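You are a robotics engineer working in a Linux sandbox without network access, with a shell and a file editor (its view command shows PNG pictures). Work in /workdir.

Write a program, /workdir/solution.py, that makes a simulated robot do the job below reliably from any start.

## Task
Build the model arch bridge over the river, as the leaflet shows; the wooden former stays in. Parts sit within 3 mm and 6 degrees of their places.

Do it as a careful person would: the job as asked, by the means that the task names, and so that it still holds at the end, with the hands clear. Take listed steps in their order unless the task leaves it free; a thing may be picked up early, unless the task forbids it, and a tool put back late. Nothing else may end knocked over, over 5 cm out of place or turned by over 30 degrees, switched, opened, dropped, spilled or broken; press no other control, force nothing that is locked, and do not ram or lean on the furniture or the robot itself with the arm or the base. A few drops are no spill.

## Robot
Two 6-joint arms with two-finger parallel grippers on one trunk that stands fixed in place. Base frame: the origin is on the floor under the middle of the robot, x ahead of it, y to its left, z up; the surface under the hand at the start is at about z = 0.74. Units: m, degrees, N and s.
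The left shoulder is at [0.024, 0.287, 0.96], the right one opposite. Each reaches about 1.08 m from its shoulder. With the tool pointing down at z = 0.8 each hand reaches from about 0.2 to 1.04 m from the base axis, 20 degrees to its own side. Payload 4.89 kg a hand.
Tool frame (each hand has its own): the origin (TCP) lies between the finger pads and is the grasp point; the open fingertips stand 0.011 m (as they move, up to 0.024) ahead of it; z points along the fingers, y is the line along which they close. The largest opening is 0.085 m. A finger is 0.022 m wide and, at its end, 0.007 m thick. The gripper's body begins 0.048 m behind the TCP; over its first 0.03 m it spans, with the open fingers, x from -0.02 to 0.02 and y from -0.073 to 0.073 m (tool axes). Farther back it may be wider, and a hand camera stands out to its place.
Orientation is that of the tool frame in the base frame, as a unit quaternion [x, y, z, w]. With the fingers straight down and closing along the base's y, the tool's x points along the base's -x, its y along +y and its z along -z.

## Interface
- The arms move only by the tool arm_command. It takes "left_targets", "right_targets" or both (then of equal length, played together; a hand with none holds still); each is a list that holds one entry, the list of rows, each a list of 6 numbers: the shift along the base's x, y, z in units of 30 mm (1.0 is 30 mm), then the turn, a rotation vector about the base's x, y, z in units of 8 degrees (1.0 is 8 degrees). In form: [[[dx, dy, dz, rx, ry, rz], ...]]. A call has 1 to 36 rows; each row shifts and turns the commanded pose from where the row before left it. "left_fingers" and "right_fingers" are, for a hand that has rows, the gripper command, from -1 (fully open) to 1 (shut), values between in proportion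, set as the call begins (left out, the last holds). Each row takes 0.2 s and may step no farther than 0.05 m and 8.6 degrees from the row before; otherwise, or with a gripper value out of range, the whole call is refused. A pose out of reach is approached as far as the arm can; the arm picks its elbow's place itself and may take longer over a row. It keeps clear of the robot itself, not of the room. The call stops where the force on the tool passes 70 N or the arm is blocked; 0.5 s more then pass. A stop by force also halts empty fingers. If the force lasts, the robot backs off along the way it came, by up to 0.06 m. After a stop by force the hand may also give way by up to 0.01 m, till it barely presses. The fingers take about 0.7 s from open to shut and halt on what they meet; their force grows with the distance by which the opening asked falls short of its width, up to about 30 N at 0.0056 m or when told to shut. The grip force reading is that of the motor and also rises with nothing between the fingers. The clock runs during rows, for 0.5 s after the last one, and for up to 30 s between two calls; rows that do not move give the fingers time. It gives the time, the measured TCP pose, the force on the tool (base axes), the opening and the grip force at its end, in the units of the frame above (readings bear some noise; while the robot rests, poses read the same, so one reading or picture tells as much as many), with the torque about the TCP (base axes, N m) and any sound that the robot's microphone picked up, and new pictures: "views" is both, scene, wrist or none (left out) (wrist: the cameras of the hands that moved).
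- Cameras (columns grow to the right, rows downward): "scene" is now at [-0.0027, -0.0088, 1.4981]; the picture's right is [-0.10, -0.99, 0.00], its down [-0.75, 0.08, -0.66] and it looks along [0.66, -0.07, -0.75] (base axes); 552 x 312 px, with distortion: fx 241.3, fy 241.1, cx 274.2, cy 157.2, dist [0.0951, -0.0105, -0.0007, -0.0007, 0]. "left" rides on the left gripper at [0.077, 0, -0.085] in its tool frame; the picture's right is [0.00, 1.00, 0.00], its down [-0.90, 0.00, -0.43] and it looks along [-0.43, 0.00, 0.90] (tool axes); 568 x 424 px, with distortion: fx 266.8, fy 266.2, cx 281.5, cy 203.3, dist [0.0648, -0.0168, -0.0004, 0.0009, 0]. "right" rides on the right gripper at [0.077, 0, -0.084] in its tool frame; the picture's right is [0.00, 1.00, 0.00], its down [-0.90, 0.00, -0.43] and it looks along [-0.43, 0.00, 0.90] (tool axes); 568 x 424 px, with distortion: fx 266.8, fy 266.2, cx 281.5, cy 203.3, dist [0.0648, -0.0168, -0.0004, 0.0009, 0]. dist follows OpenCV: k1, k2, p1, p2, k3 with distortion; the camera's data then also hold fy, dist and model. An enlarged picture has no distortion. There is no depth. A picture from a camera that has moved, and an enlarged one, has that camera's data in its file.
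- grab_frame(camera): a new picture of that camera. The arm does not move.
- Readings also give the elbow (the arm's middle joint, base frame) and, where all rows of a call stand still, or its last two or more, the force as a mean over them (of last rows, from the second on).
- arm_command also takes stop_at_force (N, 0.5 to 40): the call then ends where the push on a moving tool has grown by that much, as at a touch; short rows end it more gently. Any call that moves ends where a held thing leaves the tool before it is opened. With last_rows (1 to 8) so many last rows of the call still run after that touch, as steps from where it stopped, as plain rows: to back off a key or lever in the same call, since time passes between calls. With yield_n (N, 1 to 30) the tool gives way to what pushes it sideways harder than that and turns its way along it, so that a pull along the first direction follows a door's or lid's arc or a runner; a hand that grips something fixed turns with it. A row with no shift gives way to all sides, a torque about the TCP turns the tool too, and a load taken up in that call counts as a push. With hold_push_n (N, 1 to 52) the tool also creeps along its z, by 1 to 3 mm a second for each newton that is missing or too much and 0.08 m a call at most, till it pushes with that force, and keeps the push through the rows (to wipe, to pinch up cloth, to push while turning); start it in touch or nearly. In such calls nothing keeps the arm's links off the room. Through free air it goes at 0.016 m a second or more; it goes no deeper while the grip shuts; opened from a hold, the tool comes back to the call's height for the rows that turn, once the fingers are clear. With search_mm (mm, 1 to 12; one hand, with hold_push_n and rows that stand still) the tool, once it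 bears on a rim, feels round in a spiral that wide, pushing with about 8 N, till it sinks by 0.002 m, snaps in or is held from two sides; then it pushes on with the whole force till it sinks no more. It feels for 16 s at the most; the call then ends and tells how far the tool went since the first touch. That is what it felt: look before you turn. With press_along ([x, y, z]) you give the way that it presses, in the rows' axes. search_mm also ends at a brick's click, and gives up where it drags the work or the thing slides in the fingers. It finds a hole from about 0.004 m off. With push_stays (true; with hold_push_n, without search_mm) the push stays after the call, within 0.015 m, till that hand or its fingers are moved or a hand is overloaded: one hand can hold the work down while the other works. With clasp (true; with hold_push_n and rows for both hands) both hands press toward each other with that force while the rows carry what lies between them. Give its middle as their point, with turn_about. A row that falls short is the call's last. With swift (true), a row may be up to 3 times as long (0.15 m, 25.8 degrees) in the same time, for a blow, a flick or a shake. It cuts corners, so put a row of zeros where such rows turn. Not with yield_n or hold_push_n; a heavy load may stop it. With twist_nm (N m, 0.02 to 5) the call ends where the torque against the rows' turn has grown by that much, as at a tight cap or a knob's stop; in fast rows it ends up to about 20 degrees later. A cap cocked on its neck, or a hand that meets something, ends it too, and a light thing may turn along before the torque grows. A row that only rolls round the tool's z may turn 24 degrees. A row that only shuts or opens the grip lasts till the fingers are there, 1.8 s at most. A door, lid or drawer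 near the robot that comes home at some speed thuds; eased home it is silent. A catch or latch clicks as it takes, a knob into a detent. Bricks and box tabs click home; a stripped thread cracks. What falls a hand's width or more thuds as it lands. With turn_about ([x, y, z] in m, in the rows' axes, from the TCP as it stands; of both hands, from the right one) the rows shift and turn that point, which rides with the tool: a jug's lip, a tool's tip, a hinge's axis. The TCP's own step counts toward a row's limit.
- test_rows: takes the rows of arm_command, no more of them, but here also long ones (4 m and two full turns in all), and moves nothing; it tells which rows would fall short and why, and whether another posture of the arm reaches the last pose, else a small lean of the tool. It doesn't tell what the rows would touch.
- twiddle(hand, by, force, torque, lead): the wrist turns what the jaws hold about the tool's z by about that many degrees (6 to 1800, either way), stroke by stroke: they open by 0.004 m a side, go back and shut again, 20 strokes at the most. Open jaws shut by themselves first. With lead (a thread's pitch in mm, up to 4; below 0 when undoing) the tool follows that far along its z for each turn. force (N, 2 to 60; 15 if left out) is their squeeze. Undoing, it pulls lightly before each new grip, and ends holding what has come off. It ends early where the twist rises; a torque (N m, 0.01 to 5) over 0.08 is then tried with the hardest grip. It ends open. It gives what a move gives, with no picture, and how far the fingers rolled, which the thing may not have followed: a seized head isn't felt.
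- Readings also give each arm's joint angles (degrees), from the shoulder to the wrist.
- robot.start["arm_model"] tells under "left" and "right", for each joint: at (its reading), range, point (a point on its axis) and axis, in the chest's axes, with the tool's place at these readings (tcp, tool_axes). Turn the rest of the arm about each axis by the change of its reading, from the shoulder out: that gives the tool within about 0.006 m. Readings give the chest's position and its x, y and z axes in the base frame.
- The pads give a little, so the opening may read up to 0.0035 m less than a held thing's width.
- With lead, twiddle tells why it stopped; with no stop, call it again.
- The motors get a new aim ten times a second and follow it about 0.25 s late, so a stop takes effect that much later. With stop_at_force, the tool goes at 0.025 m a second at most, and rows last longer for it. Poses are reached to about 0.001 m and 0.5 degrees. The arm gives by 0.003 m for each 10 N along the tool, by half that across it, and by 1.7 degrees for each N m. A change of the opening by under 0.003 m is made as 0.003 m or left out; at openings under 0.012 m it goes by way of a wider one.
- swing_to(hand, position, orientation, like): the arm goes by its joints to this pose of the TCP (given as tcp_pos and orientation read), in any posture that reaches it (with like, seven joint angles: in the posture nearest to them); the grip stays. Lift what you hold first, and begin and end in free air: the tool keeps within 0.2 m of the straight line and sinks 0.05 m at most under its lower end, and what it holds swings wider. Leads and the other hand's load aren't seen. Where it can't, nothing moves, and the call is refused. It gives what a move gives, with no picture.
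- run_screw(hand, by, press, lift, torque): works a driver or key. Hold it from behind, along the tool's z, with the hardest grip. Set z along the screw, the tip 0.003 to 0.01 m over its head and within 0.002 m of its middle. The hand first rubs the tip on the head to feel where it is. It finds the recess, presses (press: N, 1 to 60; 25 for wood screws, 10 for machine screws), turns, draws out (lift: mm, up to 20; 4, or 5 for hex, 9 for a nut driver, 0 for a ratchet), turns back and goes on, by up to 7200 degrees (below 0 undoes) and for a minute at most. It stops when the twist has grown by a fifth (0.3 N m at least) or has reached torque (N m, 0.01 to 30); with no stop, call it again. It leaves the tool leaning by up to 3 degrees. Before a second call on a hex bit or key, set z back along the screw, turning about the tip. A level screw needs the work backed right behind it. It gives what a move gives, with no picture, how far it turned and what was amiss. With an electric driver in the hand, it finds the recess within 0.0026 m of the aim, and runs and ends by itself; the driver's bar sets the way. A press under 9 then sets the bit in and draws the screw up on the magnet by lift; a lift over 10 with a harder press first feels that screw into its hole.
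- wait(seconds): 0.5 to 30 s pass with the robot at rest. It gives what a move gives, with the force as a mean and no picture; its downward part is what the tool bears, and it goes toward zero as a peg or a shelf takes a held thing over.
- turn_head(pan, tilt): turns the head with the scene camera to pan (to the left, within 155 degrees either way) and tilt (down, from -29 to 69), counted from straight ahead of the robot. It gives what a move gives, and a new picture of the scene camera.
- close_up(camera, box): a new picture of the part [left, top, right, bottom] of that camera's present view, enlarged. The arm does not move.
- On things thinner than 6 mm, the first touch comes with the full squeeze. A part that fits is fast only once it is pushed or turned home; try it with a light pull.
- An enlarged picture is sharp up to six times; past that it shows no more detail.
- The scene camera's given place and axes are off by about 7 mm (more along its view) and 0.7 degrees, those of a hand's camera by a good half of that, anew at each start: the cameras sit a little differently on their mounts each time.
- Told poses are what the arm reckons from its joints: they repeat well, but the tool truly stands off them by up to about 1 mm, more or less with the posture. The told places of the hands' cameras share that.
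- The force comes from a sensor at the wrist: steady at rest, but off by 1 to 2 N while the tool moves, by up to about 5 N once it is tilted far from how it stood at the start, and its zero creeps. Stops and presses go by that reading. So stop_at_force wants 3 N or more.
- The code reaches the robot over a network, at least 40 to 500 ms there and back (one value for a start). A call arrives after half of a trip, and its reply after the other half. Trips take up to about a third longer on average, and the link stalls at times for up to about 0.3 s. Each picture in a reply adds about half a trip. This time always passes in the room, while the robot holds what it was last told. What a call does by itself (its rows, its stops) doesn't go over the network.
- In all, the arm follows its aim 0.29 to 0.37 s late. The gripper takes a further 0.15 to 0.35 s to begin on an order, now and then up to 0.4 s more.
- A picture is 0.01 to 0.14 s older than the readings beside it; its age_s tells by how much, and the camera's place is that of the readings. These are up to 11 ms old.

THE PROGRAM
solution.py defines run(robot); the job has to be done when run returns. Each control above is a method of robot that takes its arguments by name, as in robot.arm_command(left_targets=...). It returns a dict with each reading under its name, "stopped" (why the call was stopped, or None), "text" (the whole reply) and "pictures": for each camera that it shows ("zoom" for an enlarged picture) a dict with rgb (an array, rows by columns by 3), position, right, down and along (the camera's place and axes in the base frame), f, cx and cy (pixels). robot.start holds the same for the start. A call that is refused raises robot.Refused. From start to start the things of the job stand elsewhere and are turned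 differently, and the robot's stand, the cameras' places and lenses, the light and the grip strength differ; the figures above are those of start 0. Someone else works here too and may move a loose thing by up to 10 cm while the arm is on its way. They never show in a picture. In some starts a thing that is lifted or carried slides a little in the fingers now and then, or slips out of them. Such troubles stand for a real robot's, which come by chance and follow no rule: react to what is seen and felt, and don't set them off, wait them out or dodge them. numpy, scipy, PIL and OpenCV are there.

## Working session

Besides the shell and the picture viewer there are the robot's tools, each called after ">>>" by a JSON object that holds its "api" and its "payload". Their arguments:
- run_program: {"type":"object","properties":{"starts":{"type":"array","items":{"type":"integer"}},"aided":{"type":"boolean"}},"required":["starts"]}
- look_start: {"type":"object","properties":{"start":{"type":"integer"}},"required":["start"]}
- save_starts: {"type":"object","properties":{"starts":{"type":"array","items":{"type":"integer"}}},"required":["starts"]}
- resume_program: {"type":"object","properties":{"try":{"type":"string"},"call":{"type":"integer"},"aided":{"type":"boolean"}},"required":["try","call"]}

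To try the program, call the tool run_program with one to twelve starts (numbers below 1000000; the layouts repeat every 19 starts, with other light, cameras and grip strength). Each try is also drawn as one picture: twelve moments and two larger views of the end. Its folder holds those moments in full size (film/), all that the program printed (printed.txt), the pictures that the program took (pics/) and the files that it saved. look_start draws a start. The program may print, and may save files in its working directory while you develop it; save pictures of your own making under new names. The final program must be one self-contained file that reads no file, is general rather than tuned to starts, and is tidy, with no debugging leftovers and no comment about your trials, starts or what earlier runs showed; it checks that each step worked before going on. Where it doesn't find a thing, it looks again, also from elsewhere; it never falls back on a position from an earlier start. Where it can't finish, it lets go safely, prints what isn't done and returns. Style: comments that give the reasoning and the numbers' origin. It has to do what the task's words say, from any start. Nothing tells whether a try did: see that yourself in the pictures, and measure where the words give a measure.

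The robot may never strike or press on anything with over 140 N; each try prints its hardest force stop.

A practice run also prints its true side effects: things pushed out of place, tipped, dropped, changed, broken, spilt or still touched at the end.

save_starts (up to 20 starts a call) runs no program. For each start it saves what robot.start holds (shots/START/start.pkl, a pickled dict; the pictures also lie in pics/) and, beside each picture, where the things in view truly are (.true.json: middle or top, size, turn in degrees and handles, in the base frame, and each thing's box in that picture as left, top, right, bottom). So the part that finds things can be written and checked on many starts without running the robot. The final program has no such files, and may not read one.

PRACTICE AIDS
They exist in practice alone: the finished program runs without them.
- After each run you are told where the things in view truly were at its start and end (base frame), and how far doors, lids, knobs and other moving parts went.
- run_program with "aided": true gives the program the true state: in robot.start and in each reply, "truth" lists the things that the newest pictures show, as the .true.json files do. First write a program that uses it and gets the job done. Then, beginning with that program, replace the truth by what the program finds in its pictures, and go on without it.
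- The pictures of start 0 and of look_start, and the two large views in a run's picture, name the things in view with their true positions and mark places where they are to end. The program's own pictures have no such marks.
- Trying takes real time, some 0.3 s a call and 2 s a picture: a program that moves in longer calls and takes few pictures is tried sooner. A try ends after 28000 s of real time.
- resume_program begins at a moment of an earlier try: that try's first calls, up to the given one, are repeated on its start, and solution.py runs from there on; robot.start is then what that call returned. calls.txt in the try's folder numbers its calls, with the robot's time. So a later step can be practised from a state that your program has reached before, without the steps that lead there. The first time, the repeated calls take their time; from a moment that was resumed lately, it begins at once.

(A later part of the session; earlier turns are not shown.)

```bash
cd /workdir && cat src/p4_plan.py
```

```text
# ------------------------------------------------------------ the arm's room
# The links are those of robot.start["arm_model"]; side is 1 left and -1 right.

UPPER_ARM, FOREARM, WRIST_ASIDE, WRIST_LINK, TOOL_LENGTH = 425, 392, 134, 100, 242
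STRETCH = 815     # shoulder to wrist, 2 mm short of a straight elbow
SPIN_LIMIT = 168  # the last joint stops at 175 degrees
LENS = pose((76.8, 0, -84.5), np.array([(0, 1, 0), (-0.9026, 0, -0.4305), (-0.4305, 0, 0.9026)]).T)


class Posture:
    """Where the wrist's links lie when the tool has a pose, with the elbow up."""

    def __init__(self, side, tool):
        shoulder = np.array([60, 420 * side, 960.0])
        pointing = tool[:3, 2]
        self.outer = tool[:3, 3] - TOOL_LENGTH * pointing
        x, y, _ = self.outer - shoulder
        heading = np.arctan2(y, x) + side * np.arcsin(min(1, WRIST_ASIDE / np.hypot(x, y)))
        self.hinge = np.array([-np.sin(heading), np.cos(heading), 0])
        self.link = unit(np.cross(pointing, self.hinge))
        self.inner = self.outer - WRIST_LINK * self.link
        line = self.inner + WRIST_ASIDE * side * self.hinge - shoulder
        self.stretch = norm(line)
        self.spin = np.degrees(np.arctan2(tool[:3, 1] @ self.link, -tool[:3, 0] @ self.link))
        # Nearer than 300 mm the arm folds onto itself; along the hinge the wrist is singular.
        # The wrist also has to keep off the trunk and the other arm's shoulder.
        self.possible = (300 < self.stretch < STRETCH and abs(self.spin) < SPIN_LIMIT
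                         and abs(pointing @ self.hinge) < 0.93
                         and self.outer[0] > 270 and norm(self.outer - shoulder * (1, -1, 1)) > 340)
        out = (self.stretch ** 2 + UPPER_ARM ** 2 - FOREARM ** 2) / (2 * self.stretch)
        elbow = (shoulder + out * unit(line)
                 + np.sqrt(max(UPPER_ARM ** 2 - out ** 2, 0)) * np.cross(unit(line), self.hinge))
        aside = -WRIST_ASIDE * side * self.hinge
        self.bones = np.array([(self.outer + 90 * pointing, self.outer - 15 * pointing),
                               (self.outer, self.inner - 15 * self.link),
                               (self.inner, shoulder + line), (shoulder + line, elbow),
                               (elbow, elbow + 1.25 * aside), (elbow + aside, shoulder + aside)])

    @property
    def solids(self):
        ball = 70 * unit(np.vstack([block((-1, 1), (-1, 1), (-1, 1)), np.eye(3), -np.eye(3)]))
        return [faces_of(np.vstack([start + ball, end + ball])) for start, end in self.bones]

    def room(self, points):
        """How far the points stay from the wrist and the forearm, which are 100 mm thick."""
        bones = self.bones[:4]
        start, length = bones[:, 0], bones[:, 1] - bones[:, 0]
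        floor = bones[..., 2].min() - 50
        offsets = points[points[:, 2] > floor - 30, None] - start
        along = ((offsets * length).sum(-1) / (length ** 2).sum(-1)).clip(0, 1)
        return min(norm(offsets - along[..., None] * length, axis=-1).min(initial=1e3) - 50, floor - TABLE)


def between(side, start, end, step=30.0, angle=7.0):
    """Poses from start to end, turning the way round that the last joint allows."""
    spin = Posture(side, start).spin, Posture(side, end).spin
    lean = np.degrees(norm(end[:3, 2] - start[:3, 2]))
    swing = angle_between(Posture(side, start).link, Posture(side, end).link)
    turned = norm(difference(start, end)[3:])
    if turned > 20:
        turned = min(abs(spin[1] - spin[0]) + swing + lean, 360)
    count = int(np.ceil(max(norm(end[:3, 3] - start[:3, 3]) / step, turned / angle, 1e-6)))
    poses = []
    for share in np.arange(1, count + 1) / count:
        tool = pose(start[:3, 3] + share * (end[:3, 3] - start[:3, 3]))
        if turned <= 20:
            tool[:3, :3] = turn(share * difference(start, end)[3:])[:3, :3] @ start[:3, :3]
        else:
            tool[:3, 2] = unit(start[:3, 2] + share * (end[:3, 2] - start[:3, 2]))
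            tool[:3, 0] = -Posture(side, tool).link
            tool[:3, 1] = np.cross(tool[:3, 2], tool[:3, 0])
            tool = tool @ turn(Z * (spin[0] + share * (spin[1] - spin[0])))
        poses.append(tool)
    return poses


def fingertip(opening):
    """How far the fingertips stand ahead of the TCP; they swing forward as they shut."""
    return np.interp(opening, (20, 30, 43, 55, 70, 85), (24, 23.6, 22.4, 20.3, 16.5, 11))


class Gripper:
    """The hand's solids in the tool's frame, taken from pictures of it."""

    def __init__(self, opening):
        inner, tip = opening / 2, fingertip(opening)
        finger = [np.vstack([block((-11, 11), (inner, inner + 7.5), [tip]),
                             block((-11, 11), (inner, inner + 14), (tip - 8, tip - 38))]),
                  np.vstack([block((-14, 14), (inner, inner + 16), [tip - 36]),
                             block((-19.5, 19.5), (inner + 1, inner + 32), (tip - 46, tip - 58)),
                             block((-19.5, 19.5), (5, 71), [-88])])]
        body = [block((-20, 20), (-30, 30), (-92, -55)), block((-38, 38), (-43, 43), (-160, -88)),
                block((-15, 15), (-73, 73), (-104, -88)), block((-60, -35), (-16, 16), (-135, -88))]
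        camera = [block((35, 70), (-6, 6), (-122, -98)), block((64, 102), (-14, 14), (-116, -80))]
        self.parts = finger + [solid * (1, -1, 1) for solid in finger] + body + camera
        self.solids, self.corners = [faces_of(solid) for solid in self.parts], np.vstack(self.parts)
        self.faces = np.vstack(self.solids).astype(np.float32)
        self.firsts = np.cumsum([0] + [len(faces) for faces in self.solids[:-1]])

    def shape(self):
        return Shape("hand", self.parts, lambda point, normal: None)

    def room(self, tool, points):
        local = ((points - tool[:3, 3]) @ tool[:3, :3]).astype(np.float32)
        local = local[((local > (-90, -105, -190)) & (local < (132, 105, 55))).all(1)]
        heights = self.faces[:, :3] @ local.T + self.faces[:, 3:]
        return np.maximum.reduceat(heights, self.firsts).min(initial=30)

    def lowest(self, tool):
        return (self.corners @ tool[2, :3]).min() + tool[2, 3]


@functools.lru_cache(None)
def _gripper(opening):
    return Gripper(opening)


def gripper(opening):
    return _gripper(round(opening))


def cloud_of(things, near=None):
    """The things' surface points, if need be only those within the arm's sweep of a point."""
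    points = np.vstack([thing.cloud for thing in things] + [np.empty((0, 3))])
    if near is not None:
        points = points[(norm(points - near, axis=1) < 190) | (points[:, 2] > TABLE + 60)]
    return points


def room_at(side, tool, opening, points):
    """The least distance of hand and arm from the points, or -1 where the arm can't get."""
    posture = Posture(side, tool)
    return min(gripper(opening).room(tool, points), posture.room(points)) if posture.possible else -1


# ------------------------------------------------------------------ grasps

HOVER = 22  # over its seat a part is then 12 mm clear of the longest peg and the deepest hole
TILTS = (-54, -45, -34, -24, -17, -12, -8, -4, 0, 4, 8, 12, 17, 24, 34, 45, 54)


@dataclass(eq=False)
class Grasp:
    tool: np.ndarray  # where the fingers shut; None for a thing that is held already
    grip: np.ndarray  # the thing's pose in the tool's frame, once the pads have squared it
    width: float
    cost: float = 0.0


@dataclass(order=True)
class Move:
    """One carry. The fingers come in at `opening` and leave at `release`."""
    cost: float
    side: int = field(compare=False)
    thing: Thing = field(compare=False)
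    grasp: Grasp = field(compare=False)
    opening: float = field(compare=False)
    goal: np.ndarray = field(compare=False)
    put: np.ndarray = field(compare=False)
    release: float = field(compare=False)


def alike(shape, place):
    """The poses in which a shape looks as it does at `place`."""
    count = shape.alike or 24
    return [place @ turn(Z * 360 * k / count) for k in range(count)]


def lean_cost(tool):
    """A tilted tool costs, and so does a camera that sees the table at a slant."""
    tilt, slant = (angle_between(-tool[..., 2, :3], axis) for axis in (Z, LENS[:3, 2]))
    return np.where(tilt < 61, (tilt / 20) ** 2 + ((slant - 40).clip(0) / 10) ** 2, np.inf)


def raised(tool, height):
    """The tool drawn upward along the faces of its pads."""
    return shift(*height * unit(Z - tool[2, 1] * tool[:3, 1])) @ tool


def cover(thing, tool, width):
    """The share of the last 22 mm of the worse pad that would bear on the thing."""
    pad = block(np.linspace(-9, 9, 5), [width / 2 - 2.5], fingertip(width) - np.linspace(1, 21, 9))
    local = inv(thing.pose) @ tool
    return min(np.mean(outside(thing.shape.solids, apply(local, pad * (1, side, 1))) < 0) for side in (1, -1))


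def grasps(thing, table):
    """The ways to pinch a thing as it lies."""
    shape, found = thing.shape, []
    for place in [thing.pose] if shape.alike else alike(shape, thing.pose)[:12]:
        for rank, (axis, width, points) in enumerate(shape.grips):
            closing = place[:3, :3] @ axis
            if abs(closing[2]) > (0.6 if shape.alike else 0.14):
                continue
            # The pads right a thin thing that they meet askew by up to 3 mm.
            rolls = [roll for roll in (0, 8, -8, 16, -16) if width * abs(np.radians(roll)) < 3.2]
            for way, tilt, point in itertools.product((closing, -closing), TILTS, points):
                pointing = turn(way * tilt)[:3, :3] @ unit(closing * closing[2] - Z)
                # The pads reach 11 mm past the point, or as far as leaves 2.5 mm to the table.
                spot = pose(apply(place, point), np.c_[np.cross(way, pointing), way, pointing])
                for roll, short in itertools.product(rolls, (0, 3, 7)):
                    back = shift(z=11 - fingertip(width))
                    square, tool = spot @ back, spot @ turn(X * roll) @ back
                    lift = shift(z=max(0, table + 2.5 - gripper(width).lowest(tool)))
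                    square, tool = (lift @ each @ shift(z=-short) for each in (square, tool))
                    share = cover(thing, square, width)
                    if share > 0.15:
                        cost = (10 * rank + 1.5 * ((points.index(point) + 1) // 2) + abs(roll) + short ** 2 / 7
                                + 10 * max(0, 0.4 - share) + lean_cost(tool))
                        found.append(Grasp(tool, inv(square) @ thing.pose, width, float(cost)))
    return found


def finger_room(side, tool, width, points, lift):
    """(cost, opening) for going down to a tool pose or up from it; None if it's too tight."""
    stretch = max(Posture(side, each).stretch for each in (tool, raised(tool, lift)))
    if stretch > STRETCH - 2 or room_at(side, tool, width, points) < 1.2:
        return None
    options = []
    for extra, cost in ((14, 0), (9, 1.5), (6, 4)):
        room = min(room_at(side, raised(tool, height), width + extra, points) for height in (0, 14, 30, lift))
        if room > 1.5:
            options.append((cost + 2.5 * max(0, 7 - room), width + extra))
        if room > 7:
            break
    # Making up for a part that has turned by 2.5 degrees takes 14 mm more of the arm's reach.
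    stretched = (max(0, stretch - 780) / 9) ** 2
    return (min(options)[0] + stretched, min(options)[1]) if options else None


def lift_over(thing, grasp):
    """How far over a grasp the fingers stand 12 mm clear of the thing's top."""
    return max(30, thing.corners[:, 2].max() + 12 - gripper(grasp.width).lowest(grasp.tool))


def pick_room(thing, others):
    """A function that gives finger_room for a side and a grasp of the thing."""
    points, own = cloud_of(others, thing.middle), thing.cloud

    @functools.lru_cache(None)
    def room(side, grasp):
        if grasp.tool is None:
            return 0, grasp.width
        if Posture(side, grasp.tool).possible and gripper(grasp.width + 9).room(grasp.tool, own) > 2:
            return finger_room(side, grasp.tool, grasp.width, points, lift_over(thing, grasp))
        return None

    return room


def moves(thing, options, goals, others, table, sides):
    """The carries that take a thing to a goal by one of the grasps, the cheapest first.

    goals are (cost, pose) and sides are (cost, side).
    """
    places = [(cost, goal, place) for cost, goal in goals for place in alike(thing.shape, goal)]
    if not places or not options:
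        return
    puts = np.array([place for *_, place in places]) @ inv([grasp.grip for grasp in options])[:, None]
    costs = (lean_cost(puts) + np.where(abs(puts[..., 2, 1]) < 0.3, 0, np.inf)
             + np.add.outer([grasp.cost for grasp in options], [cost for cost, *_ in places]))
    costs = costs[..., None] + [cost for cost, _ in sides]
    order = np.argsort(costs, axis=None)[:np.isfinite(costs).sum()]
    room_to_pick, ready = pick_room(thing, others), []
    clouds = functools.lru_cache(None)(lambda *point: cloud_of(others, point))

    @functools.lru_cache(None)
    def room_to_put(side, width, point, put):
        put = np.reshape(put, (4, 4))
        room = gripper(width).lowest(put) > table + 2 and finger_room(side, put, width, clouds(*point), HOVER + 25)
        # The hand's camera should see the seat.
        return room and (room[0] + 6 * screened(point + 12 * Z[None], (put @ LENS)[:3, 3] + HOVER * Z, others)[0], room[1])

    for which, where, hand in zip(*np.unravel_index(order, costs.shape)):
        cost, grasp, put = costs[which, where, hand], options[which], puts[which, where]
        goal, side = places[where][1], sides[hand][1]
        while ready and ready[0].cost <= cost:
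            yield heapq.heappop(ready)
        pick = room_to_pick(side, grasp)
        leave = pick and room_to_put(side, grasp.width, tuple(goal[:3, 3]), tuple(put.round(3).flat))
        if leave:
            heapq.heappush(ready, Move(cost + pick[0] + leave[0], side, thing, grasp, pick[1], goal, put, leave[1]))
    yield from sorted(ready)


@functools.lru_cache(None)
def turns_needed(shape):
    """For each rest, how many carries it takes one hand to stand the shape up.

    A carry turns it about the line between the pads, by 104 degrees at the most.
    """
    downs = [-rest[2, :3] for rest in rests(shape)]
    turns = [0] + [np.inf] * (len(downs) - 1)
    for _, (i, one), (j, other) in itertools.product(range(4), enumerate(downs), enumerate(downs)):
        if angle_between(one, other) < 104 and any(
                abs(axis @ one) < 0.6 and abs(axis @ other) < 0.25 for axis, *_ in shape.grips):
            turns[i] = min(turns[i], turns[j] + 1)
    return turns


def landing(thing, rest):
    """How to set a thing down for a rest. What is over 90 degrees is left to its weight."""
    now, then = thing.pose[2, :3], rest[2, :3]
    short = np.clip(angle_between(now, then) - 90, 0, 14) if thing.shape.alike else 0
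    place = rest @ turn(short * unit(np.cross(now, then)))
    return shift(z=-apply(place, thing.shape.corners)[:, 2].min()) @ place


def handovers(thing, others, table, meeting):
    """The ways for one hand to pick a thing up and pass it to the other, the cheapest first.

    Gives (side, grasp, opening, the thing's pose as they meet, the other hand's grasp).
    """
    takes = [grasp for grasp in grasps(Thing(thing.shape, shift(z=table)), table) if grasp.cost < 8]
    room_to_pick, points = pick_room(thing, others), cloud_of(others)
    pairs = [(give, take) for give in grasps(thing, table) for take in takes
             if 75 < angle_between(give.grip[2, :3], take.grip[2, :3]) < 125]
    for give, take in sorted(pairs, key=lambda pair: pair[0].cost + pair[1].cost):
        for side in (1, -1) if thing.middle[1] > 0 else (-1, 1):
            pick = room_to_pick(side, give)
            if not pick or gripper(take.width + 20).room(
                    inv(take.grip), apply(inv(give.grip), gripper(give.width + 20).shape.cloud)) < 20:
                continue
            # Each hand comes down from its own side.
            one, other = give.grip[2, :3], take.grip[2, :3]
            across, up = side * unit(other - one), -unit(one + other)
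            place = pose(rotation=np.array([np.cross(across, up), across, up]))
            corners = apply(place, thing.shape.corners)
            place = shift(*meeting - np.r_[corners.mean(0)[:2], corners[:, 2].min()]) @ place
            for height in (60, 90, 130):
                there = shift(z=height) @ place
                if all(room_at(hand, there @ inv(grasp.grip) @ shift(z=-back), grasp.width + 20, points) > 20
                       and gripper(grasp.width + 20).lowest(there @ inv(grasp.grip)) > table + 20
                       for hand, grasp in ((side, give), (-side, take)) for back in (0, 80)) and not any(
                           overlap(Thing(thing.shape, shift(z=-25) @ there), other) for other in others):
                    yield side, give, pick[1], there, take
                    break


def drags(thing, others, table):
    """The ways to slide a thing under the shut fingertips to where it can be picked up.

    Gives (cost, side, the tool as it touches, the slide, the thing's pose after it).
    """
    tops = apply(thing.pose, thing.shape.spots[thing.shape.normals @ thing.pose[2, :3] > 0.93])
    if not len(tops):
        return
    floor, points, tools = max(table, thing.corners[:, 2].min()), cloud_of(others), []
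    flat = settled(thing, floor)  # a thing that leans slips off its prop
    options = [grasp for grasp in grasps(flat, table) if grasp.cost < 12]
    for tilt, heading in itertools.product((0, 15, 30, -15, -30, 45, -45), range(0, 360, 30)):
        tool = turn(Z * heading) @ turn(Y * (180 + tilt))
        tips = apply(tool, gripper(0).corners)
        tools.append(shift(*-tips[tips[:, 2] < tips[:, 2].min() + 0.1].mean(0)) @ tool)
    beside = points[(floor + 3 < points[:, 2]) & (points[:, 2] < tops[:, 2].max() + 5)]

    def gap(slide):
        return outside(thing.shape.solids, apply(inv(flat.pose), beside - slide)).min(initial=8)

    lengthwise = unit(max(flat.pose[:2, 0], flat.pose[:2, 2], key=norm))
    for heading in range(0, 360, 30):
        way = turn(Z * heading)[:3, :2] @ lengthwise
        # Drawn from its middle, or from a point ahead of it, a thing doesn't turn.
        misses = [norm((tops - thing.middle - lead * way)[:, :2], axis=1) for lead in (0, 40, 80)]
        touches = [tops[miss.argmin()] for miss in misses if miss is misses[0] or miss.min() < 5]
        for length in (10, 20, 30, 45, 60, 80, 100):
            slide = way * length
            if gap(slide) < gap(0) - 1:
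                break
            room = pick_room(Thing(thing.shape, shift(*slide) @ flat.pose), others)
            picks = ((grasp.cost, room(side, Grasp(shift(*slide) @ grasp.tool, grasp.grip, grasp.width)))
                     for grasp in sorted(options, key=lambda grasp: grasp.cost) for side in (1, -1))
            pick = next((cost + free[0] for cost, free in picks if free), None)
            usable = ((side, shift(*touch) @ tool) for tool in tools for touch in touches for side in (1, -1) if all(
                room_at(side, shift(*touch + offset) @ tool, 0, points) > 6 for offset in (0, 30 * Z, slide / 2, slide)))
            choice = pick is not None and next(usable, None)
            if choice:
                yield pick + length / 30, *choice, slide, shift(*slide) @ flat.pose


# -------------------------------------------------------------------- ways

def way_between(side, start, end, opening, things, table, held=None, rise=(0, 0), floor=0):
    """The lowest free way as a list of tool poses, or None.

    It goes straight up by rise[0] at least, then across, no lower than `floor`
    where the arm reaches that high, and straight down by rise[1] at least.
    `held` is a thing with its pose in the tool's frame.
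    """
    points = cloud_of(things)
    hand = gripper(opening)

    def free(tool, margin):
        lowest = min(hand.lowest(tool), (apply(tool, held.corners)[:, 2].min() if held else np.inf))
        near = points[points[:, 2] > lowest - margin]
        if lowest < table + margin or room_at(side, tool, opening, near) < margin:
            return False
        if held:
            local = apply(inv(tool @ held.pose), near)
            local = local[norm(local - held.shape.middle, axis=1) < held.shape.radius + margin]
            return outside(held.shape.solids, local).min(initial=margin) >= margin
        return True

    def lifted(tool, least, level):
        height = max(least, level - tool[2, 3])
        while height > 0 and not Posture(side, shift(z=height) @ tool).possible:
            height = max(0, height - 5)
        return shift(z=height) @ tool

    lowest = max(floor, min(start[2, 3] + rise[0], end[2, 3] + rise[1]))
    middle = (start[:3, 3] + end[:3, 3]) / 2
    detours = [None] + [middle + offset for offset in block((-200, -100, 0, 100), (-200, -100, 0, 100, 200), [0])]
    options = [(height + (0 if detour is None else 50 + norm(detour - middle) / 2 + 20 * halt), height, number, halt)
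               for height in range(0, 201, 20) for number, detour in enumerate(detours)
               for halt in (False, True)[:1 + bool(number)]]
    for margin in (15, 8, 4):
        for _, height, number, halt in sorted(options):
            first, last = lifted(start, rise[0], lowest + height), lifted(end, rise[1], lowest + height)
            corners = [first, last]
            if number:
                # The hand turns at the detour's corner, or half on either side of it.
                spot = np.r_[detours[number][:2], lowest + height]
                halfway = between(side, first, last)
                turns = (first, last) if halt else (halfway[len(halfway) // 2],)
                corners[1:1] = [pose(spot, tool[:3, :3]) for tool in turns]
            if all(free(tool, margin) for tool in corners) and all(
                    free(tool, margin) for a, b in zip(corners, corners[1:])
                    for tool in between(side, a, b, 20, 10)[::-1]):
                return corners + [end]
    return None
```

```bash
cd /workdir && cat src/p5_robot.py src/z_dev.py
```

```text
# --------------------------------------------------------------- the robot

class Trouble(Exception):
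    """A step didn't work. The message says what was seen or felt, `site` where things may have moved."""

    def __init__(self, message, site=None):
        super().__init__(message)
        self.site = site


def camera_pose(picture):
    axes = Rotation.from_matrix(np.c_[picture["right"], picture["down"], picture["along"]])
    return pose(1000 * np.asarray(picture["position"]), axes.as_matrix())


class Camera:
    """Takes enlarged pictures, which are sharper than plain ones and free of distortion."""

    def __init__(self, robot, name):
        self.robot, self.name, self.plain = robot, name, robot.start["pictures"][name]
        self.mount = np.eye(4)  # from the told pose to the true one
        self.grey = None

    def told(self, picture=None):
        return camera_pose(self.plain)

    def look(self, points, detail=0.0, screens=()):
        """A view of the points, from as many pictures as `detail` pixels per mm take."""
        local = apply(inv(self.told() @ self.mount), points)
        flat = (local[:, :2] / local[:, 2:].clip(20)).clip(-1.3, 1.3)
        squared = (flat ** 2).sum(1, keepdims=True)
        k1, k2 = self.plain["dist"][:2]
        pixels = flat * (1 + k1 * squared + k2 * squared ** 2) * self.plain["f"] + (self.plain["cx"], self.plain["cy"])
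        size = np.array(self.plain["rgb"].shape[1::-1])
        low, high = np.clip([pixels.min(0), pixels.max(0)], 0, size - 1)
        counts = np.ceil((high - low) / size * detail * local[:, 2].mean() / self.plain["f"]).clip(1)
        half = np.maximum((high - low) / counts / 2 + 3, size / 12)  # six times is the most that helps
        views = []
        for tile in np.ndindex(*counts.astype(int)):
            middle = low + (np.add(tile, 0.5)) * (high - low) / counts
            box = np.clip([middle - half, middle + half], 0, size - 1).round().astype(int)
            picture = self.robot.close_up(camera=self.name, box=box.ravel().tolist())["pictures"]["zoom"]
            views.append(View(picture["rgb"], self.told(picture) @ self.mount, picture["f"],
                              (picture["cx"], picture["cy"]), screens))
        return stitched(views)


class Head(Camera):
    def face(self, pan, tilt):
        self.plain = self.robot.turn_head(pan=pan, tilt=tilt)["pictures"]["scene"]


class Hand(Camera):
    """One arm with its gripper and its camera."""

    def __init__(self, robot, name, side):
        super().__init__(robot, name)
        self.side, self.reply = side, robot.start
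        self.offset = np.zeros(3)  # of the true tool from the told one
        self.aim = self.tool  # rows add up on the commanded pose, so it is tracked here
        self.held = None      # a thing, with its pose in the tool's frame
        self.width = 0.0      # the opening at which the fingers shut on it
        self.home = pose((400, 580 * side, 1080), np.diag([-1.0, 1, -1]))  # out of the head's view

    @property
    def tool(self):
        return pose(1000 * np.array(self.reply[self.name + "_tcp_pos"]) + self.offset,
                    Rotation.from_quat(self.reply[self.name + "_orientation"]).as_matrix())

    @property
    def opening(self):
        return 1000 * self.reply[self.name + "_opening"]

    @property
    def force(self):
        return np.array(self.reply[self.name + "_wrist_force"])

    @property
    def parked(self):
        return norm(self.tool[:3, 3] - self.home[:3, 3]) < 20

    @property
    def load(self):
        """The held thing, with its pose in the room."""
        return Thing(self.held.shape, self.tool @ self.held.pose)

    @property
    def screens(self):
        """Hand and arm, as they hide things from other cameras."""
        return [(gripper(self.opening).solids, self.tool), (Posture(self.side, self.tool).solids, np.eye(4))]

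    def told(self, picture=None):
        # A picture's axes are told more finely than the tool's, but its place fits the TCP worse.
        lens = self.tool @ LENS
        return pose(lens[:3, 3], camera_pose(picture)[:3, :3]) if picture else lens

    def look(self, points, detail=0.0):
        fingers_and_palm = gripper(self.opening).solids[:5]
        return super().look(points, detail, [(fingers_and_palm, self.tool)])

    def play(self, poses, **options):
        """Pass through the poses, one each 0.2 s. Returns why the arm stopped early, or None."""
        rows = []
        for start, end in zip([self.aim] + poses, poses):
            row = difference(start, end) / (30, 30, 30, 8, 8, 8)
            parts = int(max(norm(row[:3]), norm(row[3:])) / 1.05) + 1  # a row may turn 8.6 degrees
            rows += [(row / parts).tolist()] * parts
        for first in range(0, len(rows), 36):
            try:
                self.reply = self.robot.arm_command(**{self.name + "_targets": [rows[first:first + 36]]}, **options)
            except self.robot.Refused as refusal:
                raise Trouble(f"the {self.name} arm refused: {refusal}") from refusal
            self.aim, stopped = self.tool, self.reply["stopped"]
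            if stopped:  #dev
                note("stopped", self.name, stopped[:70], self.force, self.tool[:3, 3], self.opening)  #dev
            if self.held and (self.opening < self.width - 4 or "left the tool" in (stopped or "")):
                lost, self.held = self.load, None
                raise Trouble(f"the {lost.shape.name} is no longer in the fingers", lost.middle)
            if stopped:
                return stopped
        self.aim = poses[-1]
        return None

    def move(self, *corners, tolerance=3, **options):
        """Go through free air along straight lines, easing round the corners."""
        poses = []
        for start, end in zip((self.aim, *corners), corners):
            line = between(self.side, start, end, 15, 3.5)
            poses += line[:1] + line[2:-1:2] + line[-1:] * 2
        end = corners[-1]
        stopped = self.play(poses, **options)
        if not stopped and norm(difference(end, self.tool)) > 2:
            stopped = self.play([end] * 5)  # a stretched arm is slow to arrive
        if not stopped and norm(difference(end, self.tool)) > 2:
            self.aim = self.tool
            stopped = self.play([end] * 5)
        miss = difference(end, self.tool)
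        if stopped or norm(miss) > tolerance:
            self.aim = self.tool
            raise Trouble(stopped or f"the {self.name} arm fell short by {miss.round(1)}", self.tool[:3, 3])
        # Half of what is left counts as a lasting offset of the commanded pose.
        self.aim = shift(*miss[:3] / 2) @ pose(end[:3, 3], turn(miss[3:] / 2)[:3, :3] @ end[:3, :3])

    def feel(self, target, step, force):
        """Go straight to a pose in short rows, up to a push of `force` N."""
        return self.play(between(self.side, self.aim, target, step, 1), stop_at_force=force)

    def fingers(self, opening):
        """The option that asks for an opening; the command runs from 85.2 mm down to 0."""
        return {self.name + "_fingers": float(np.clip(1 - opening / 42.6, -1, 1))}

    def open_to(self, opening):
        self.held = None
        self.play([self.aim] * 4, **self.fingers(opening))

    def grip(self, shape, grasp, tool):
        """Shut on a thing for which the hand should be at `tool`. False if the width is wrong."""
        self.open_to(0)
        note("shut", self.opening, grasp.width, self.force, difference(tool, self.tool))  #dev
        if abs(self.opening - grasp.width) < 4:
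            # The pads centre the thing between them; along them it keeps the arm's miss.
            miss = (inv(self.tool) @ tool)[:3, 3] * (1, 0, 1)
            self.held, self.width = Thing(shape, shift(*miss) @ grasp.grip), self.opening
        return self.held is not None

    def viewpoint(self, target, distance, sight, heading):
        """The tool pose whose camera sees a target along `sight`, with the fingers toward `heading`."""
        ahead = turn(Z * heading)[:3, 0]
        right = unit(np.cross(sight, ahead)) * -1
        # 6 degrees above the picture's middle, the target stays clear of the fingers.
        camera = pose(target - distance * sight, np.c_[right, np.cross(sight, right), sight]) @ turn(X * -6)
        return camera @ inv(LENS)


import time as _time, pickle as _pickle, os as _os
_N={'k':0,'t':_time.time(),'truth':{},'hit':{}}
np.set_printoptions(precision=2,suppress=True,linewidth=200)
INJECT=INJECT_CONFIG
_run=run
def run(robot):
    _N['robot']=robot;_N['rng']=np.random.default_rng(int(robot.start['pictures']['scene']['rgb'].sum())+INJECT.get('seed',0))
    class Spy:
        def __getattr__(s,n):
            a=getattr(robot,n)
            if not callable(a) or isinstance(a,type): return a
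            def f(**k):
                r=a(**k);_N['calls']=_N.get('calls',0)+1;_N['clock']=r.get('clock',_N.get('clock'))
                if r.get('truth'): _N['truth']=r['truth'];_pickle.dump((_N['calls'],_N['k'],r['truth']),open('truth.pkl','ab'))
                return r
            return f
    try: _run(Spy())
    except Exception:
        import traceback;note('CRASH',traceback.format_exc());print('CRASH',traceback.format_exc()[-300:])
_travel=Workplace.travel
def _t(self,hand,target,opening=None,rise=(0,0)):
    if hand.held and rise==(25,3) and INJECT:
        n=hand.held.shape.name
        if not _N['hit'].get(n) and len(_N['hit'])<INJECT.get('most',99) and _N['rng'].random()<INJECT.get(n,INJECT.get('all',0)): _N['hit'][n]=1;_N['armed']=True
    return _travel(self,hand,target,opening,rise)
Workplace.travel=_t
_play=Hand.play
def _p(self,poses,**o):
    if self.held and _N.get('armed') and len(poses)>8:
        _N['armed']=False;a,b=INJECT.get('at',(0,1));k=int(np.clip(_N['rng'].uniform(a,b)*len(poses),3,len(poses)-4))
        _play(self,poses[:k],**o);h,w=self.held,self.width;note('INJECT',h.shape.name,self.load.middle,k,len(poses));self.held=None
        _play(self,poses[k:k+3],**self.fingers(min(w+25,85)));self.held=h
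        _play(self,[poses[k+2]]*4,**self.fingers(0))
    return _play(self,poses,**o)
Hand.play=_p
_print=print
def print(*a,**k):
    if k or not str(a[0]).startswith('Setback'): _print(*a,**k)
def note(tag,*a):
    out=[]
    if a and isinstance(a[0],View):
        v,things=a[:2];a=a[2:];_N['k']+=1;out.append(f"#{_N['k']}")
        _pickle.dump(dict(rgb=v.rgb.clip(0,255).astype(np.uint8),camera=v.camera,f=v.f,centre=v.centre,screens=v.screens,things=[(t.shape.name,t.pose) for t in things],extra=a),open(f"n{_N['k']:03d}_{tag}.pkl",'wb'))
        if tag in('base','missing','askew') or tag=='survey' and v.rgb.shape[1]>600: out+=[f'{t.shape.name[:9]} {t.score:.2f} {t.middle.round()};' for t in things]
    for x in a: out.append(f'{x:.2f}' if isinstance(x,(float,np.floating)) else str(x))
    print(f"[{_N.get('calls',0)} {_N.get('clock') or 0:.0f}s {_time.time()-_N['t']:.0f}r]",tag,*out,flush=True,file=open('log.txt','a'))
```

```bash
cd /workdir && sed -n 1,330p src/p6_job.py
```

```text
# ------------------------------------------------------------ the workplace

def in_seat(seen, due, slack=0.0):
    """Whether a part lies in its seat, with a margin to the task's 3 mm and 6 degrees.

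    A part on a pocket's rim, or a tree that leans in its hole, has a corner over
    4.5 mm off. The wedges have no pockets and can be off by any amount.
    """
    return (apart(seen, due) < 3.2 + slack and seen.pose[2, 2] > 0
            and (seen.shape not in WEDGES or norm(seen.middle - due.middle) < 2.4))


def box_round(things, margin):
    corners = np.vstack([thing.corners for thing in things])
    return (corners[:, None] + margin * np.vstack([np.eye(3), -np.eye(3)])).reshape(-1, 3)


class Workplace:
    """What stands where, and how the robot gets about and finds that out."""

    def __init__(self, robot):
        self.head = Head(robot, "scene")
        self.hands = {1: Hand(robot, "left", 1), -1: Hand(robot, "right", -1)}
        self.base = None
        self.fixtures, self.loose, self.built = [], [], []
        self.setbacks = 0  # troubles since the last part was seated

    @property
    def table(self):
        return self.base.pose[2, 3] if self.base else TABLE

    def things(self, but=None):
        return [thing for thing in self.fixtures + self.loose + self.built if thing is not but]

    def missing(self):
        counts = {shape: number - sum(thing.shape is shape for thing in self.loose + self.built)
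                  for shape, number in KIT.items()}
        return {shape: number for shape, number in counts.items() if number > 0}

    def travel(self, hand, target, opening=None, rise=(0, 0)):
        """Take a hand to a pose. The other one is parked first, unless it holds something."""
        other, things = self.hands[-hand.side], self.things()
        if other.held:
            things += [other.load, Thing(gripper(other.opening).shape, other.tool)]
        elif target is not hand.home:
            self.park(other)
        # An empty hand keeps over the trees, in case one stands elsewhere by now.
        way = way_between(hand.side, hand.aim, target, max(hand.opening, opening or 0), things, self.table,
                          hand.held, rise, floor=0 if hand.held else self.table + 145)
        if way is None:
            raise Trouble(f"no free way for the {hand.name} hand")
        hand.move(*way, tolerance=8, **({} if opening is None else hand.fingers(opening)))

    def park(self, *hands):
        for hand in hands or self.hands.values():
            if not hand.parked:
                self.travel(hand, hand.home)

    def view_from(self, hand, target, distance, heading, leans, aside=0.0):
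        """Bring a hand's camera over a target, at the first lean that the arm can reach."""
        outward, points = unit((target - (60, 420 * hand.side, 0)) * (1, 1, 0)), cloud_of(self.things())
        for lean, swing in itertools.product(leans, (0, 20, -20, 40, -40)):
            sight = unit(outward * np.tan(np.radians(lean)) + Y * aside - Z)
            tool = hand.viewpoint(target, distance, sight, heading + swing)
            if (room_at(hand.side, tool, 85, points) > 25 and gripper(85).lowest(tool) > self.table + 125
                    and Posture(hand.side, tool).stretch < STRETCH - 8):
                self.travel(hand, tool, 85)
                return True
        return False

    def find_base(self):
        self.park()
        for pan, tilt in ((0, 46), (25, 46), (-25, 46), (0, 60)):
            self.head.face(pan, tilt)
            frame = turn(Z * pan) @ shift(z=TABLE)
            places = grid(frame, (450, 1000), (-350, 350))
            view = self.head.look(places, 0.45)
            self.head.grey = grey_in(view, grid(frame, (600, 900), (-250, 250)))
            found = search([Finder(view, self.head.grey, places.mean(0))], {BASE: 1}, places, [])
            note("base", view, found)  #dev
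            if found:
                self.base, = self.fixtures = found
                return
        raise Trouble("the base is nowhere in view")

    def calibrate(self):
        """Find each hand camera's mount and the base's pose from views all round the base."""
        # Until the leaflet has been found, the hands assume that it stands right behind the mat.
        self.fixtures = [self.base, Thing(LEAFLET, self.base.pose @ shift(y=-170))]
        places, shots = grid(self.base.pose, (-40, 40), (-40, 40)), []
        for hand in self.hands.values():
            for heading, distance, leans in ((-90, 250, (0, 15, 30)), (0, 270, (45, 35)), (90, 250, (0, 15, 30)),
                                             (180, 270, (0, 15, 30)), (0, 420, (10, 20, 30))):
                if self.view_from(hand, self.base.middle, distance, heading * hand.side, leans):
                    view = hand.look(box_round([self.base], 35))
                    hand.grey = grey_in(view, grid(self.base.pose, (-170, 170), (-120, 100)))
                    guesses = Finder(view, hand.grey, self.base.middle).candidates(BASE, np.eye(4), places, 3)
                    seen = max((fitted([view], guess, [], (6, 6, 6, 1, 1, 3), reaches=(8, 5, 3, 2, 1))
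                                for guess in guesses), key=lambda thing: thing.score)
                    note("calibrate", view, [seen], seen.score)  #dev
                    if seen.score > 0.6:
                        shots.append((hand, view, view.camera, seen.middle))
            if sum(shot[0] is hand for shot in shots) < 3:
                raise Trouble(f"the {hand.name} hand doesn't see the base from enough sides")
        start = shift(*(np.mean([shot[3] for shot in shots], axis=0) - self.base.middle) * (1, 1, 0)) @ self.base.pose

        def arrange(values):
            base = Thing(BASE, start @ shift(*values[12:15]) @ turn(Z * values[15]))
            mounts = {1: nudge(values[:6]), -1: nudge(values[6:12])}
            return [(view, shift(*hand.side * values[16:]) @ told @ mounts[hand.side], base)
                    for hand, view, told, _ in shots]

        # Two mounts, the base, and half of what the arms differ by. The spreads
        # of mounts and arms are the robot's own figures.
        values, support = fit(arrange, [3, 3, 5, 0.5, 0.5, 0.5] * 2 + [5, 5, 1, 1] + [0.5] * 3,
                              reaches=(8, 6, 4, 2.5, 1.5, 1, 0.7))
        note("mounts", values, support, arrange(values)[0][2].middle, difference(np.eye(4), arrange(values)[0][2].pose)[5])  #dev
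        if support < 0.6:
            raise Trouble("the hands' views of the base don't agree")
        for hand, mount in ((self.hands[1], values[:6]), (self.hands[-1], values[6:12])):
            hand.mount, hand.offset = nudge(mount), hand.side * values[16:]
            hand.aim = shift(*hand.offset) @ hand.aim
        seen, self.base.pose = self.base.pose, arrange(values)[0][2].pose
        self.head.mount = inv(self.head.told()) @ self.base.pose @ inv(seen) @ self.head.told()

    def align(self, view, spread):
        """Correct a view's camera on the base. Returns the change."""
        camera = view.camera
        return nudge(fit(lambda values: [(view, camera @ nudge(values), self.base)], spread, self.built)[0])

    def hand_finder(self, side, about, heading=0, aside=0.0, size=250):
        """A list with a finder for a hand's picture of the table round a point, empty if out of reach."""
        hand, about = self.hands[side], np.r_[about[:2], self.table]
        if not self.view_from(hand, about, 180 + size, heading, (0, 10, 20, 30, 40), aside):
            return []
        view = hand.look(grid(pose(about), (-size, size), (-size, size), size), 280 / size)
        self.align(view, [0.7] * 3 + [0.1] * 3)
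        return [Finder(view, hand.grey, about)]

    def head_finder(self, points, detail):
        """A list with a finder for the head's picture of the points."""
        self.park()
        view = self.head.look(np.vstack([points, box_round([self.base], 20)]), detail)
        self.head.mount = self.head.mount @ self.align(view, [4, 4, 6, 0.4, 0.4, 0.4])
        return [Finder(view, self.head.grey, self.base.middle)]

    def whole_finder(self):
        return self.head_finder(apply(self.base.pose, block((-520, 380), (-270, 340), (0, 110))), 0.8)

    def survey(self):
        """Find the fixtures and the parts, which all stand upright at first."""
        frame = self.base.pose
        finders = [finder for side in (-1, 1) for finder in self.hand_finder(side, apply(frame, (170 * side, 20, 0)))]
        finders += self.whole_finder()
        self.fixtures = [self.base]
        self.fixtures += search(finders[-1:], {LEAFLET: 1}, grid(frame, (-200, 200), (-280, -120)), self.fixtures)
        self.fixtures += search(finders[-1:], {RACK: 1, STAND: 1}, grid(frame, (-520, 380), (-150, 150)), self.fixtures)
        self.loose = search(finders, KIT, grid(frame, *WORKPLACE), self.fixtures)
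        for finder in finders:  #dev
            note("survey", finder.view, self.things())  #dev
        self.search_all_over()

    def find_missing(self, finders, places):
        """Look for missing parts, which may lie in any way. After setbacks a weaker likeness will do."""
        if self.missing() and finders:
            least = CONVINCING if self.setbacks < 4 else LIKELY
            found = search(finders, self.missing(), places, self.things(), least, fallen=True)
            note("missing", finders[0].view, found, [rest_of(thing) for thing in found])  #dev
            self.loose += found

    def search_all_over(self):
        """Look for missing parts with the head, then with the hands: behind, beside and before the base."""
        if not self.missing():
            return
        frame = self.base.pose
        whole = self.whole_finder()
        self.find_missing(whole, grid(frame, *WORKPLACE))
        for (x, y, heading), side in itertools.product(((100, -120, -90), (260, 0, 90), (130, 220, 0)), (1, -1)):
            if self.missing():
                about = apply(frame, (x * side, y, 0))
                self.find_missing(self.hand_finder(side, about, heading * side) + whole,
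                                  grid(pose(about), (-220, 220), (-220, 220)))

    def on_model(self, thing):
        footprint = apply(inv(self.base.pose), thing.cloud) * (1, 1, 0) + 6 * Z
        return (outside(BASE.solids, footprint) < -3).any()

    def recheck(self, finders, thing):
        """Forget a part that the pictures don't show; a built one that has left its seat is loose again."""
        others, views, built = self.things(thing), [finder.view for finder in finders], thing in self.built
        covered = any(overlap(Thing(thing.shape, shift(z=height) @ thing.pose), other)
                      for other in others for height in (10, 20))
        if not built:
            seen = thing if covered else nearby(views, thing, others)
        elif not covered:
            seen = refound(views, thing, others)
        elif thing.shape in WEDGES:
            seen = slid_out(finders, thing, others)
        else:
            return  # it is caught between a pocket or peg and what lies on it
        (score, shown), unmoved = (verdict(finders, refitted(finders, each, others), others) for each in (seen, thing))
        if unmoved[0] > score + 0.1:  # the edges alone have led the fit astray
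            seen, (score, shown) = thing, unmoved
        note("recheck", thing.shape.name, built, score, shown, seen.score, apart(seen, thing), norm(seen.middle - thing.middle), covered)  #dev
        # Where little of a part shows, it scores down to 0.4 and can't be measured.
        gone = shown > (0.15 if built else 0.7) and score < (0.3 if covered or shown < 1.5 else LIKELY)
        # The parts under a built one add up to 1 mm to its offset.
        moved = score > CONVINCING and (covered or shown > 0.7) and not (built and in_seat(seen, thing, slack=1))
        if gone or moved:
            (self.built if built else self.loose).remove(thing)
        if moved:
            self.loose.append(seen)

    def take_stock(self, site):
        """Check the parts round a place where something may have moved, and look for missing ones."""
        site = np.r_[site[:2], self.table]
        side, square = 1 if site[1] > 0 else -1, grid(pose(site), (-200, 200), (-200, 200))
        # Two views from either side see past the bridge and give depth.
        finders = self.hand_finder(side, site, 0, -0.35 * side, 200)
        finders += self.hand_finder(-side, site, 0, 0.35 * side, 200)
        finders += self.head_finder(np.vstack([square, square + 110 * Z]), 1.1)
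        for finder in finders:  #dev
            note("stock", finder.view, self.things(), "grey", finder.grey, "site", site, len(self.fixtures), len(self.loose))  #dev
        for things in (self.loose, self.built):
            for thing in things[::-1]:
                self.recheck(finders, thing)
            self.find_missing(finders, square)
            self.search_all_over()
            if self.missing() and self.setbacks < 3:
                return  # what hasn't turned up may lie on the model and hide the built parts


# ----------------------------------------------------------------- the job

class Builder(Workplace):
    def __init__(self, robot):
        super().__init__(robot)
        self.preparations = [self.find_base, self.calibrate, self.survey, self.lay_out]
        self.steps = []    # (shape, seats in the room)
        self.sites = []    # places that want a look, since something may have moved there
        self.random = np.random.default_rng(0)

    def lay_out(self):
        self.steps = [(shape, [self.base.pose @ seat for seat in seats]) for shape, seats in STEPS]

    def open_steps(self):
        """The steps that aren't done, each with its empty seats."""
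        steps = [(shape, [seat for seat in seats if not any(thing.pose is seat for thing in self.built)])
                 for shape, seats in self.steps]
        return [step for step in steps if step[1]]

    # -- choosing a carry

    def options(self, thing):
        """A thing's grasps and the hands for it. After setbacks, chance brings other choices up."""
        found, scatter = grasps(thing, self.table), 3 * np.clip(self.setbacks - 1, 0, 4)
        for grasp in found:
            grasp.cost += self.random.uniform(0, scatter)
        return found, [(1.5 * hand.parked + self.random.uniform(0, scatter), side)
                       for side, hand in self.hands.items()]

    def first(self, offers, others, accept=lambda move: True):
        """The first of the offered moves that has a free way, trying each side and goal once."""
        tried = set()
        for move in itertools.islice(offers, 300):
            if (move.side, id(move.goal)) in tried or len(tried) > 8:
                continue
            tried.add((move.side, id(move.goal)))
            start = self.hands[move.side].aim if move.grasp.tool is None else move.grasp.tool
            if way_between(move.side, start, shift(z=HOVER) @ move.put, move.grasp.width,
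                           [thing for thing in others if thing is not move.thing], self.table,
                           Thing(move.thing.shape, move.grasp.grip), (25, 3)) and accept(move):
                return move
        return None

    def to_seat(self, things, seats, others, options=None):
        goals, offers = [(0, seat) for seat in seats], []
        for thing in things:
            found, sides = options or self.options(thing)
            offers.append(moves(thing, found, goals, [other for other in others if other is not thing], self.table, sides))
        return self.first(heapq.merge(*offers), others)

    def free_spots(self, thing, others):
        """(cost, point) for the roomiest spots on the table before the base."""
        places = grid(self.base.pose, (-260, 260), (40, 280), 20)
        places = places[(places[:, 0] > 430) & (norm((places - thing.middle)[:, :2], axis=1) > 40)]
        room = KDTree(cloud_of(others)[:, :2]).query(places[:, :2])[0]
        costs = (thing.shape.radius + 90 - room).clip(0) / 6 + norm(places - thing.middle, axis=1) / 100
        spots = []
        for k in np.argsort(costs):
            if len(spots) < 5 and all(norm(places[k] - spot) > 70 for _, spot in spots):
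                spots.append((costs[k], places[k]))
        return spots

    def to_table(self, thing, most_turns, others, options=None, accept=lambda move: True):
        """A carry to a free spot that leaves the thing as near to upright as can be."""
        shape, near = thing.shape, KDTree(cloud_of(others)[:, :2])
        found, sides = options or self.options(thing)
        for turns in sorted(set(turns_needed(shape))):
            if turns > most_turns:
                break
            goals = []
            for rest in itertools.compress(rests(shape), np.equal(turns_needed(shape), turns)):
                yaws = range(0, 360, 30) if turns or shape.alike else [0]
                for (cost, spot), yaw in itertools.product(self.free_spots(thing, others), yaws):
                    goal = Thing(shape, pose(spot) @ turn(Z * yaw) @ landing(thing, rest))
                    if (near.query(goal.cloud[::10, :2])[0].min() > 20
                            and abs(apply(inv(self.base.pose), goal.corners)[:, 0]).max() < 300):
                        goals.append((cost, goal.pose))
            move = self.first(moves(thing, found, goals, others, self.table, sides), others, accept)
            if move:
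                return move
        return None

    def onward(self, thing, seats, others):
        """An action that seats a thing or brings it nearer to upright, or None."""
        turns = turns_needed(thing.shape)[rest_of(thing)]
        move = self.to_seat([thing], seats, others)
        if np.isinf(turns) and not move:
            for _, spot in self.free_spots(thing, others):
                for plan in handovers(thing, others, self.table, spot):
                    return functools.partial(self.hand_over, thing, *plan)
            return None
        move = move or self.to_table(thing, turns - 1, others)
        return move and functools.partial(self.carry, move)

    def aside(self, thing, accept=lambda move: True):
        """An action that takes a thing to a free spot, or None."""
```

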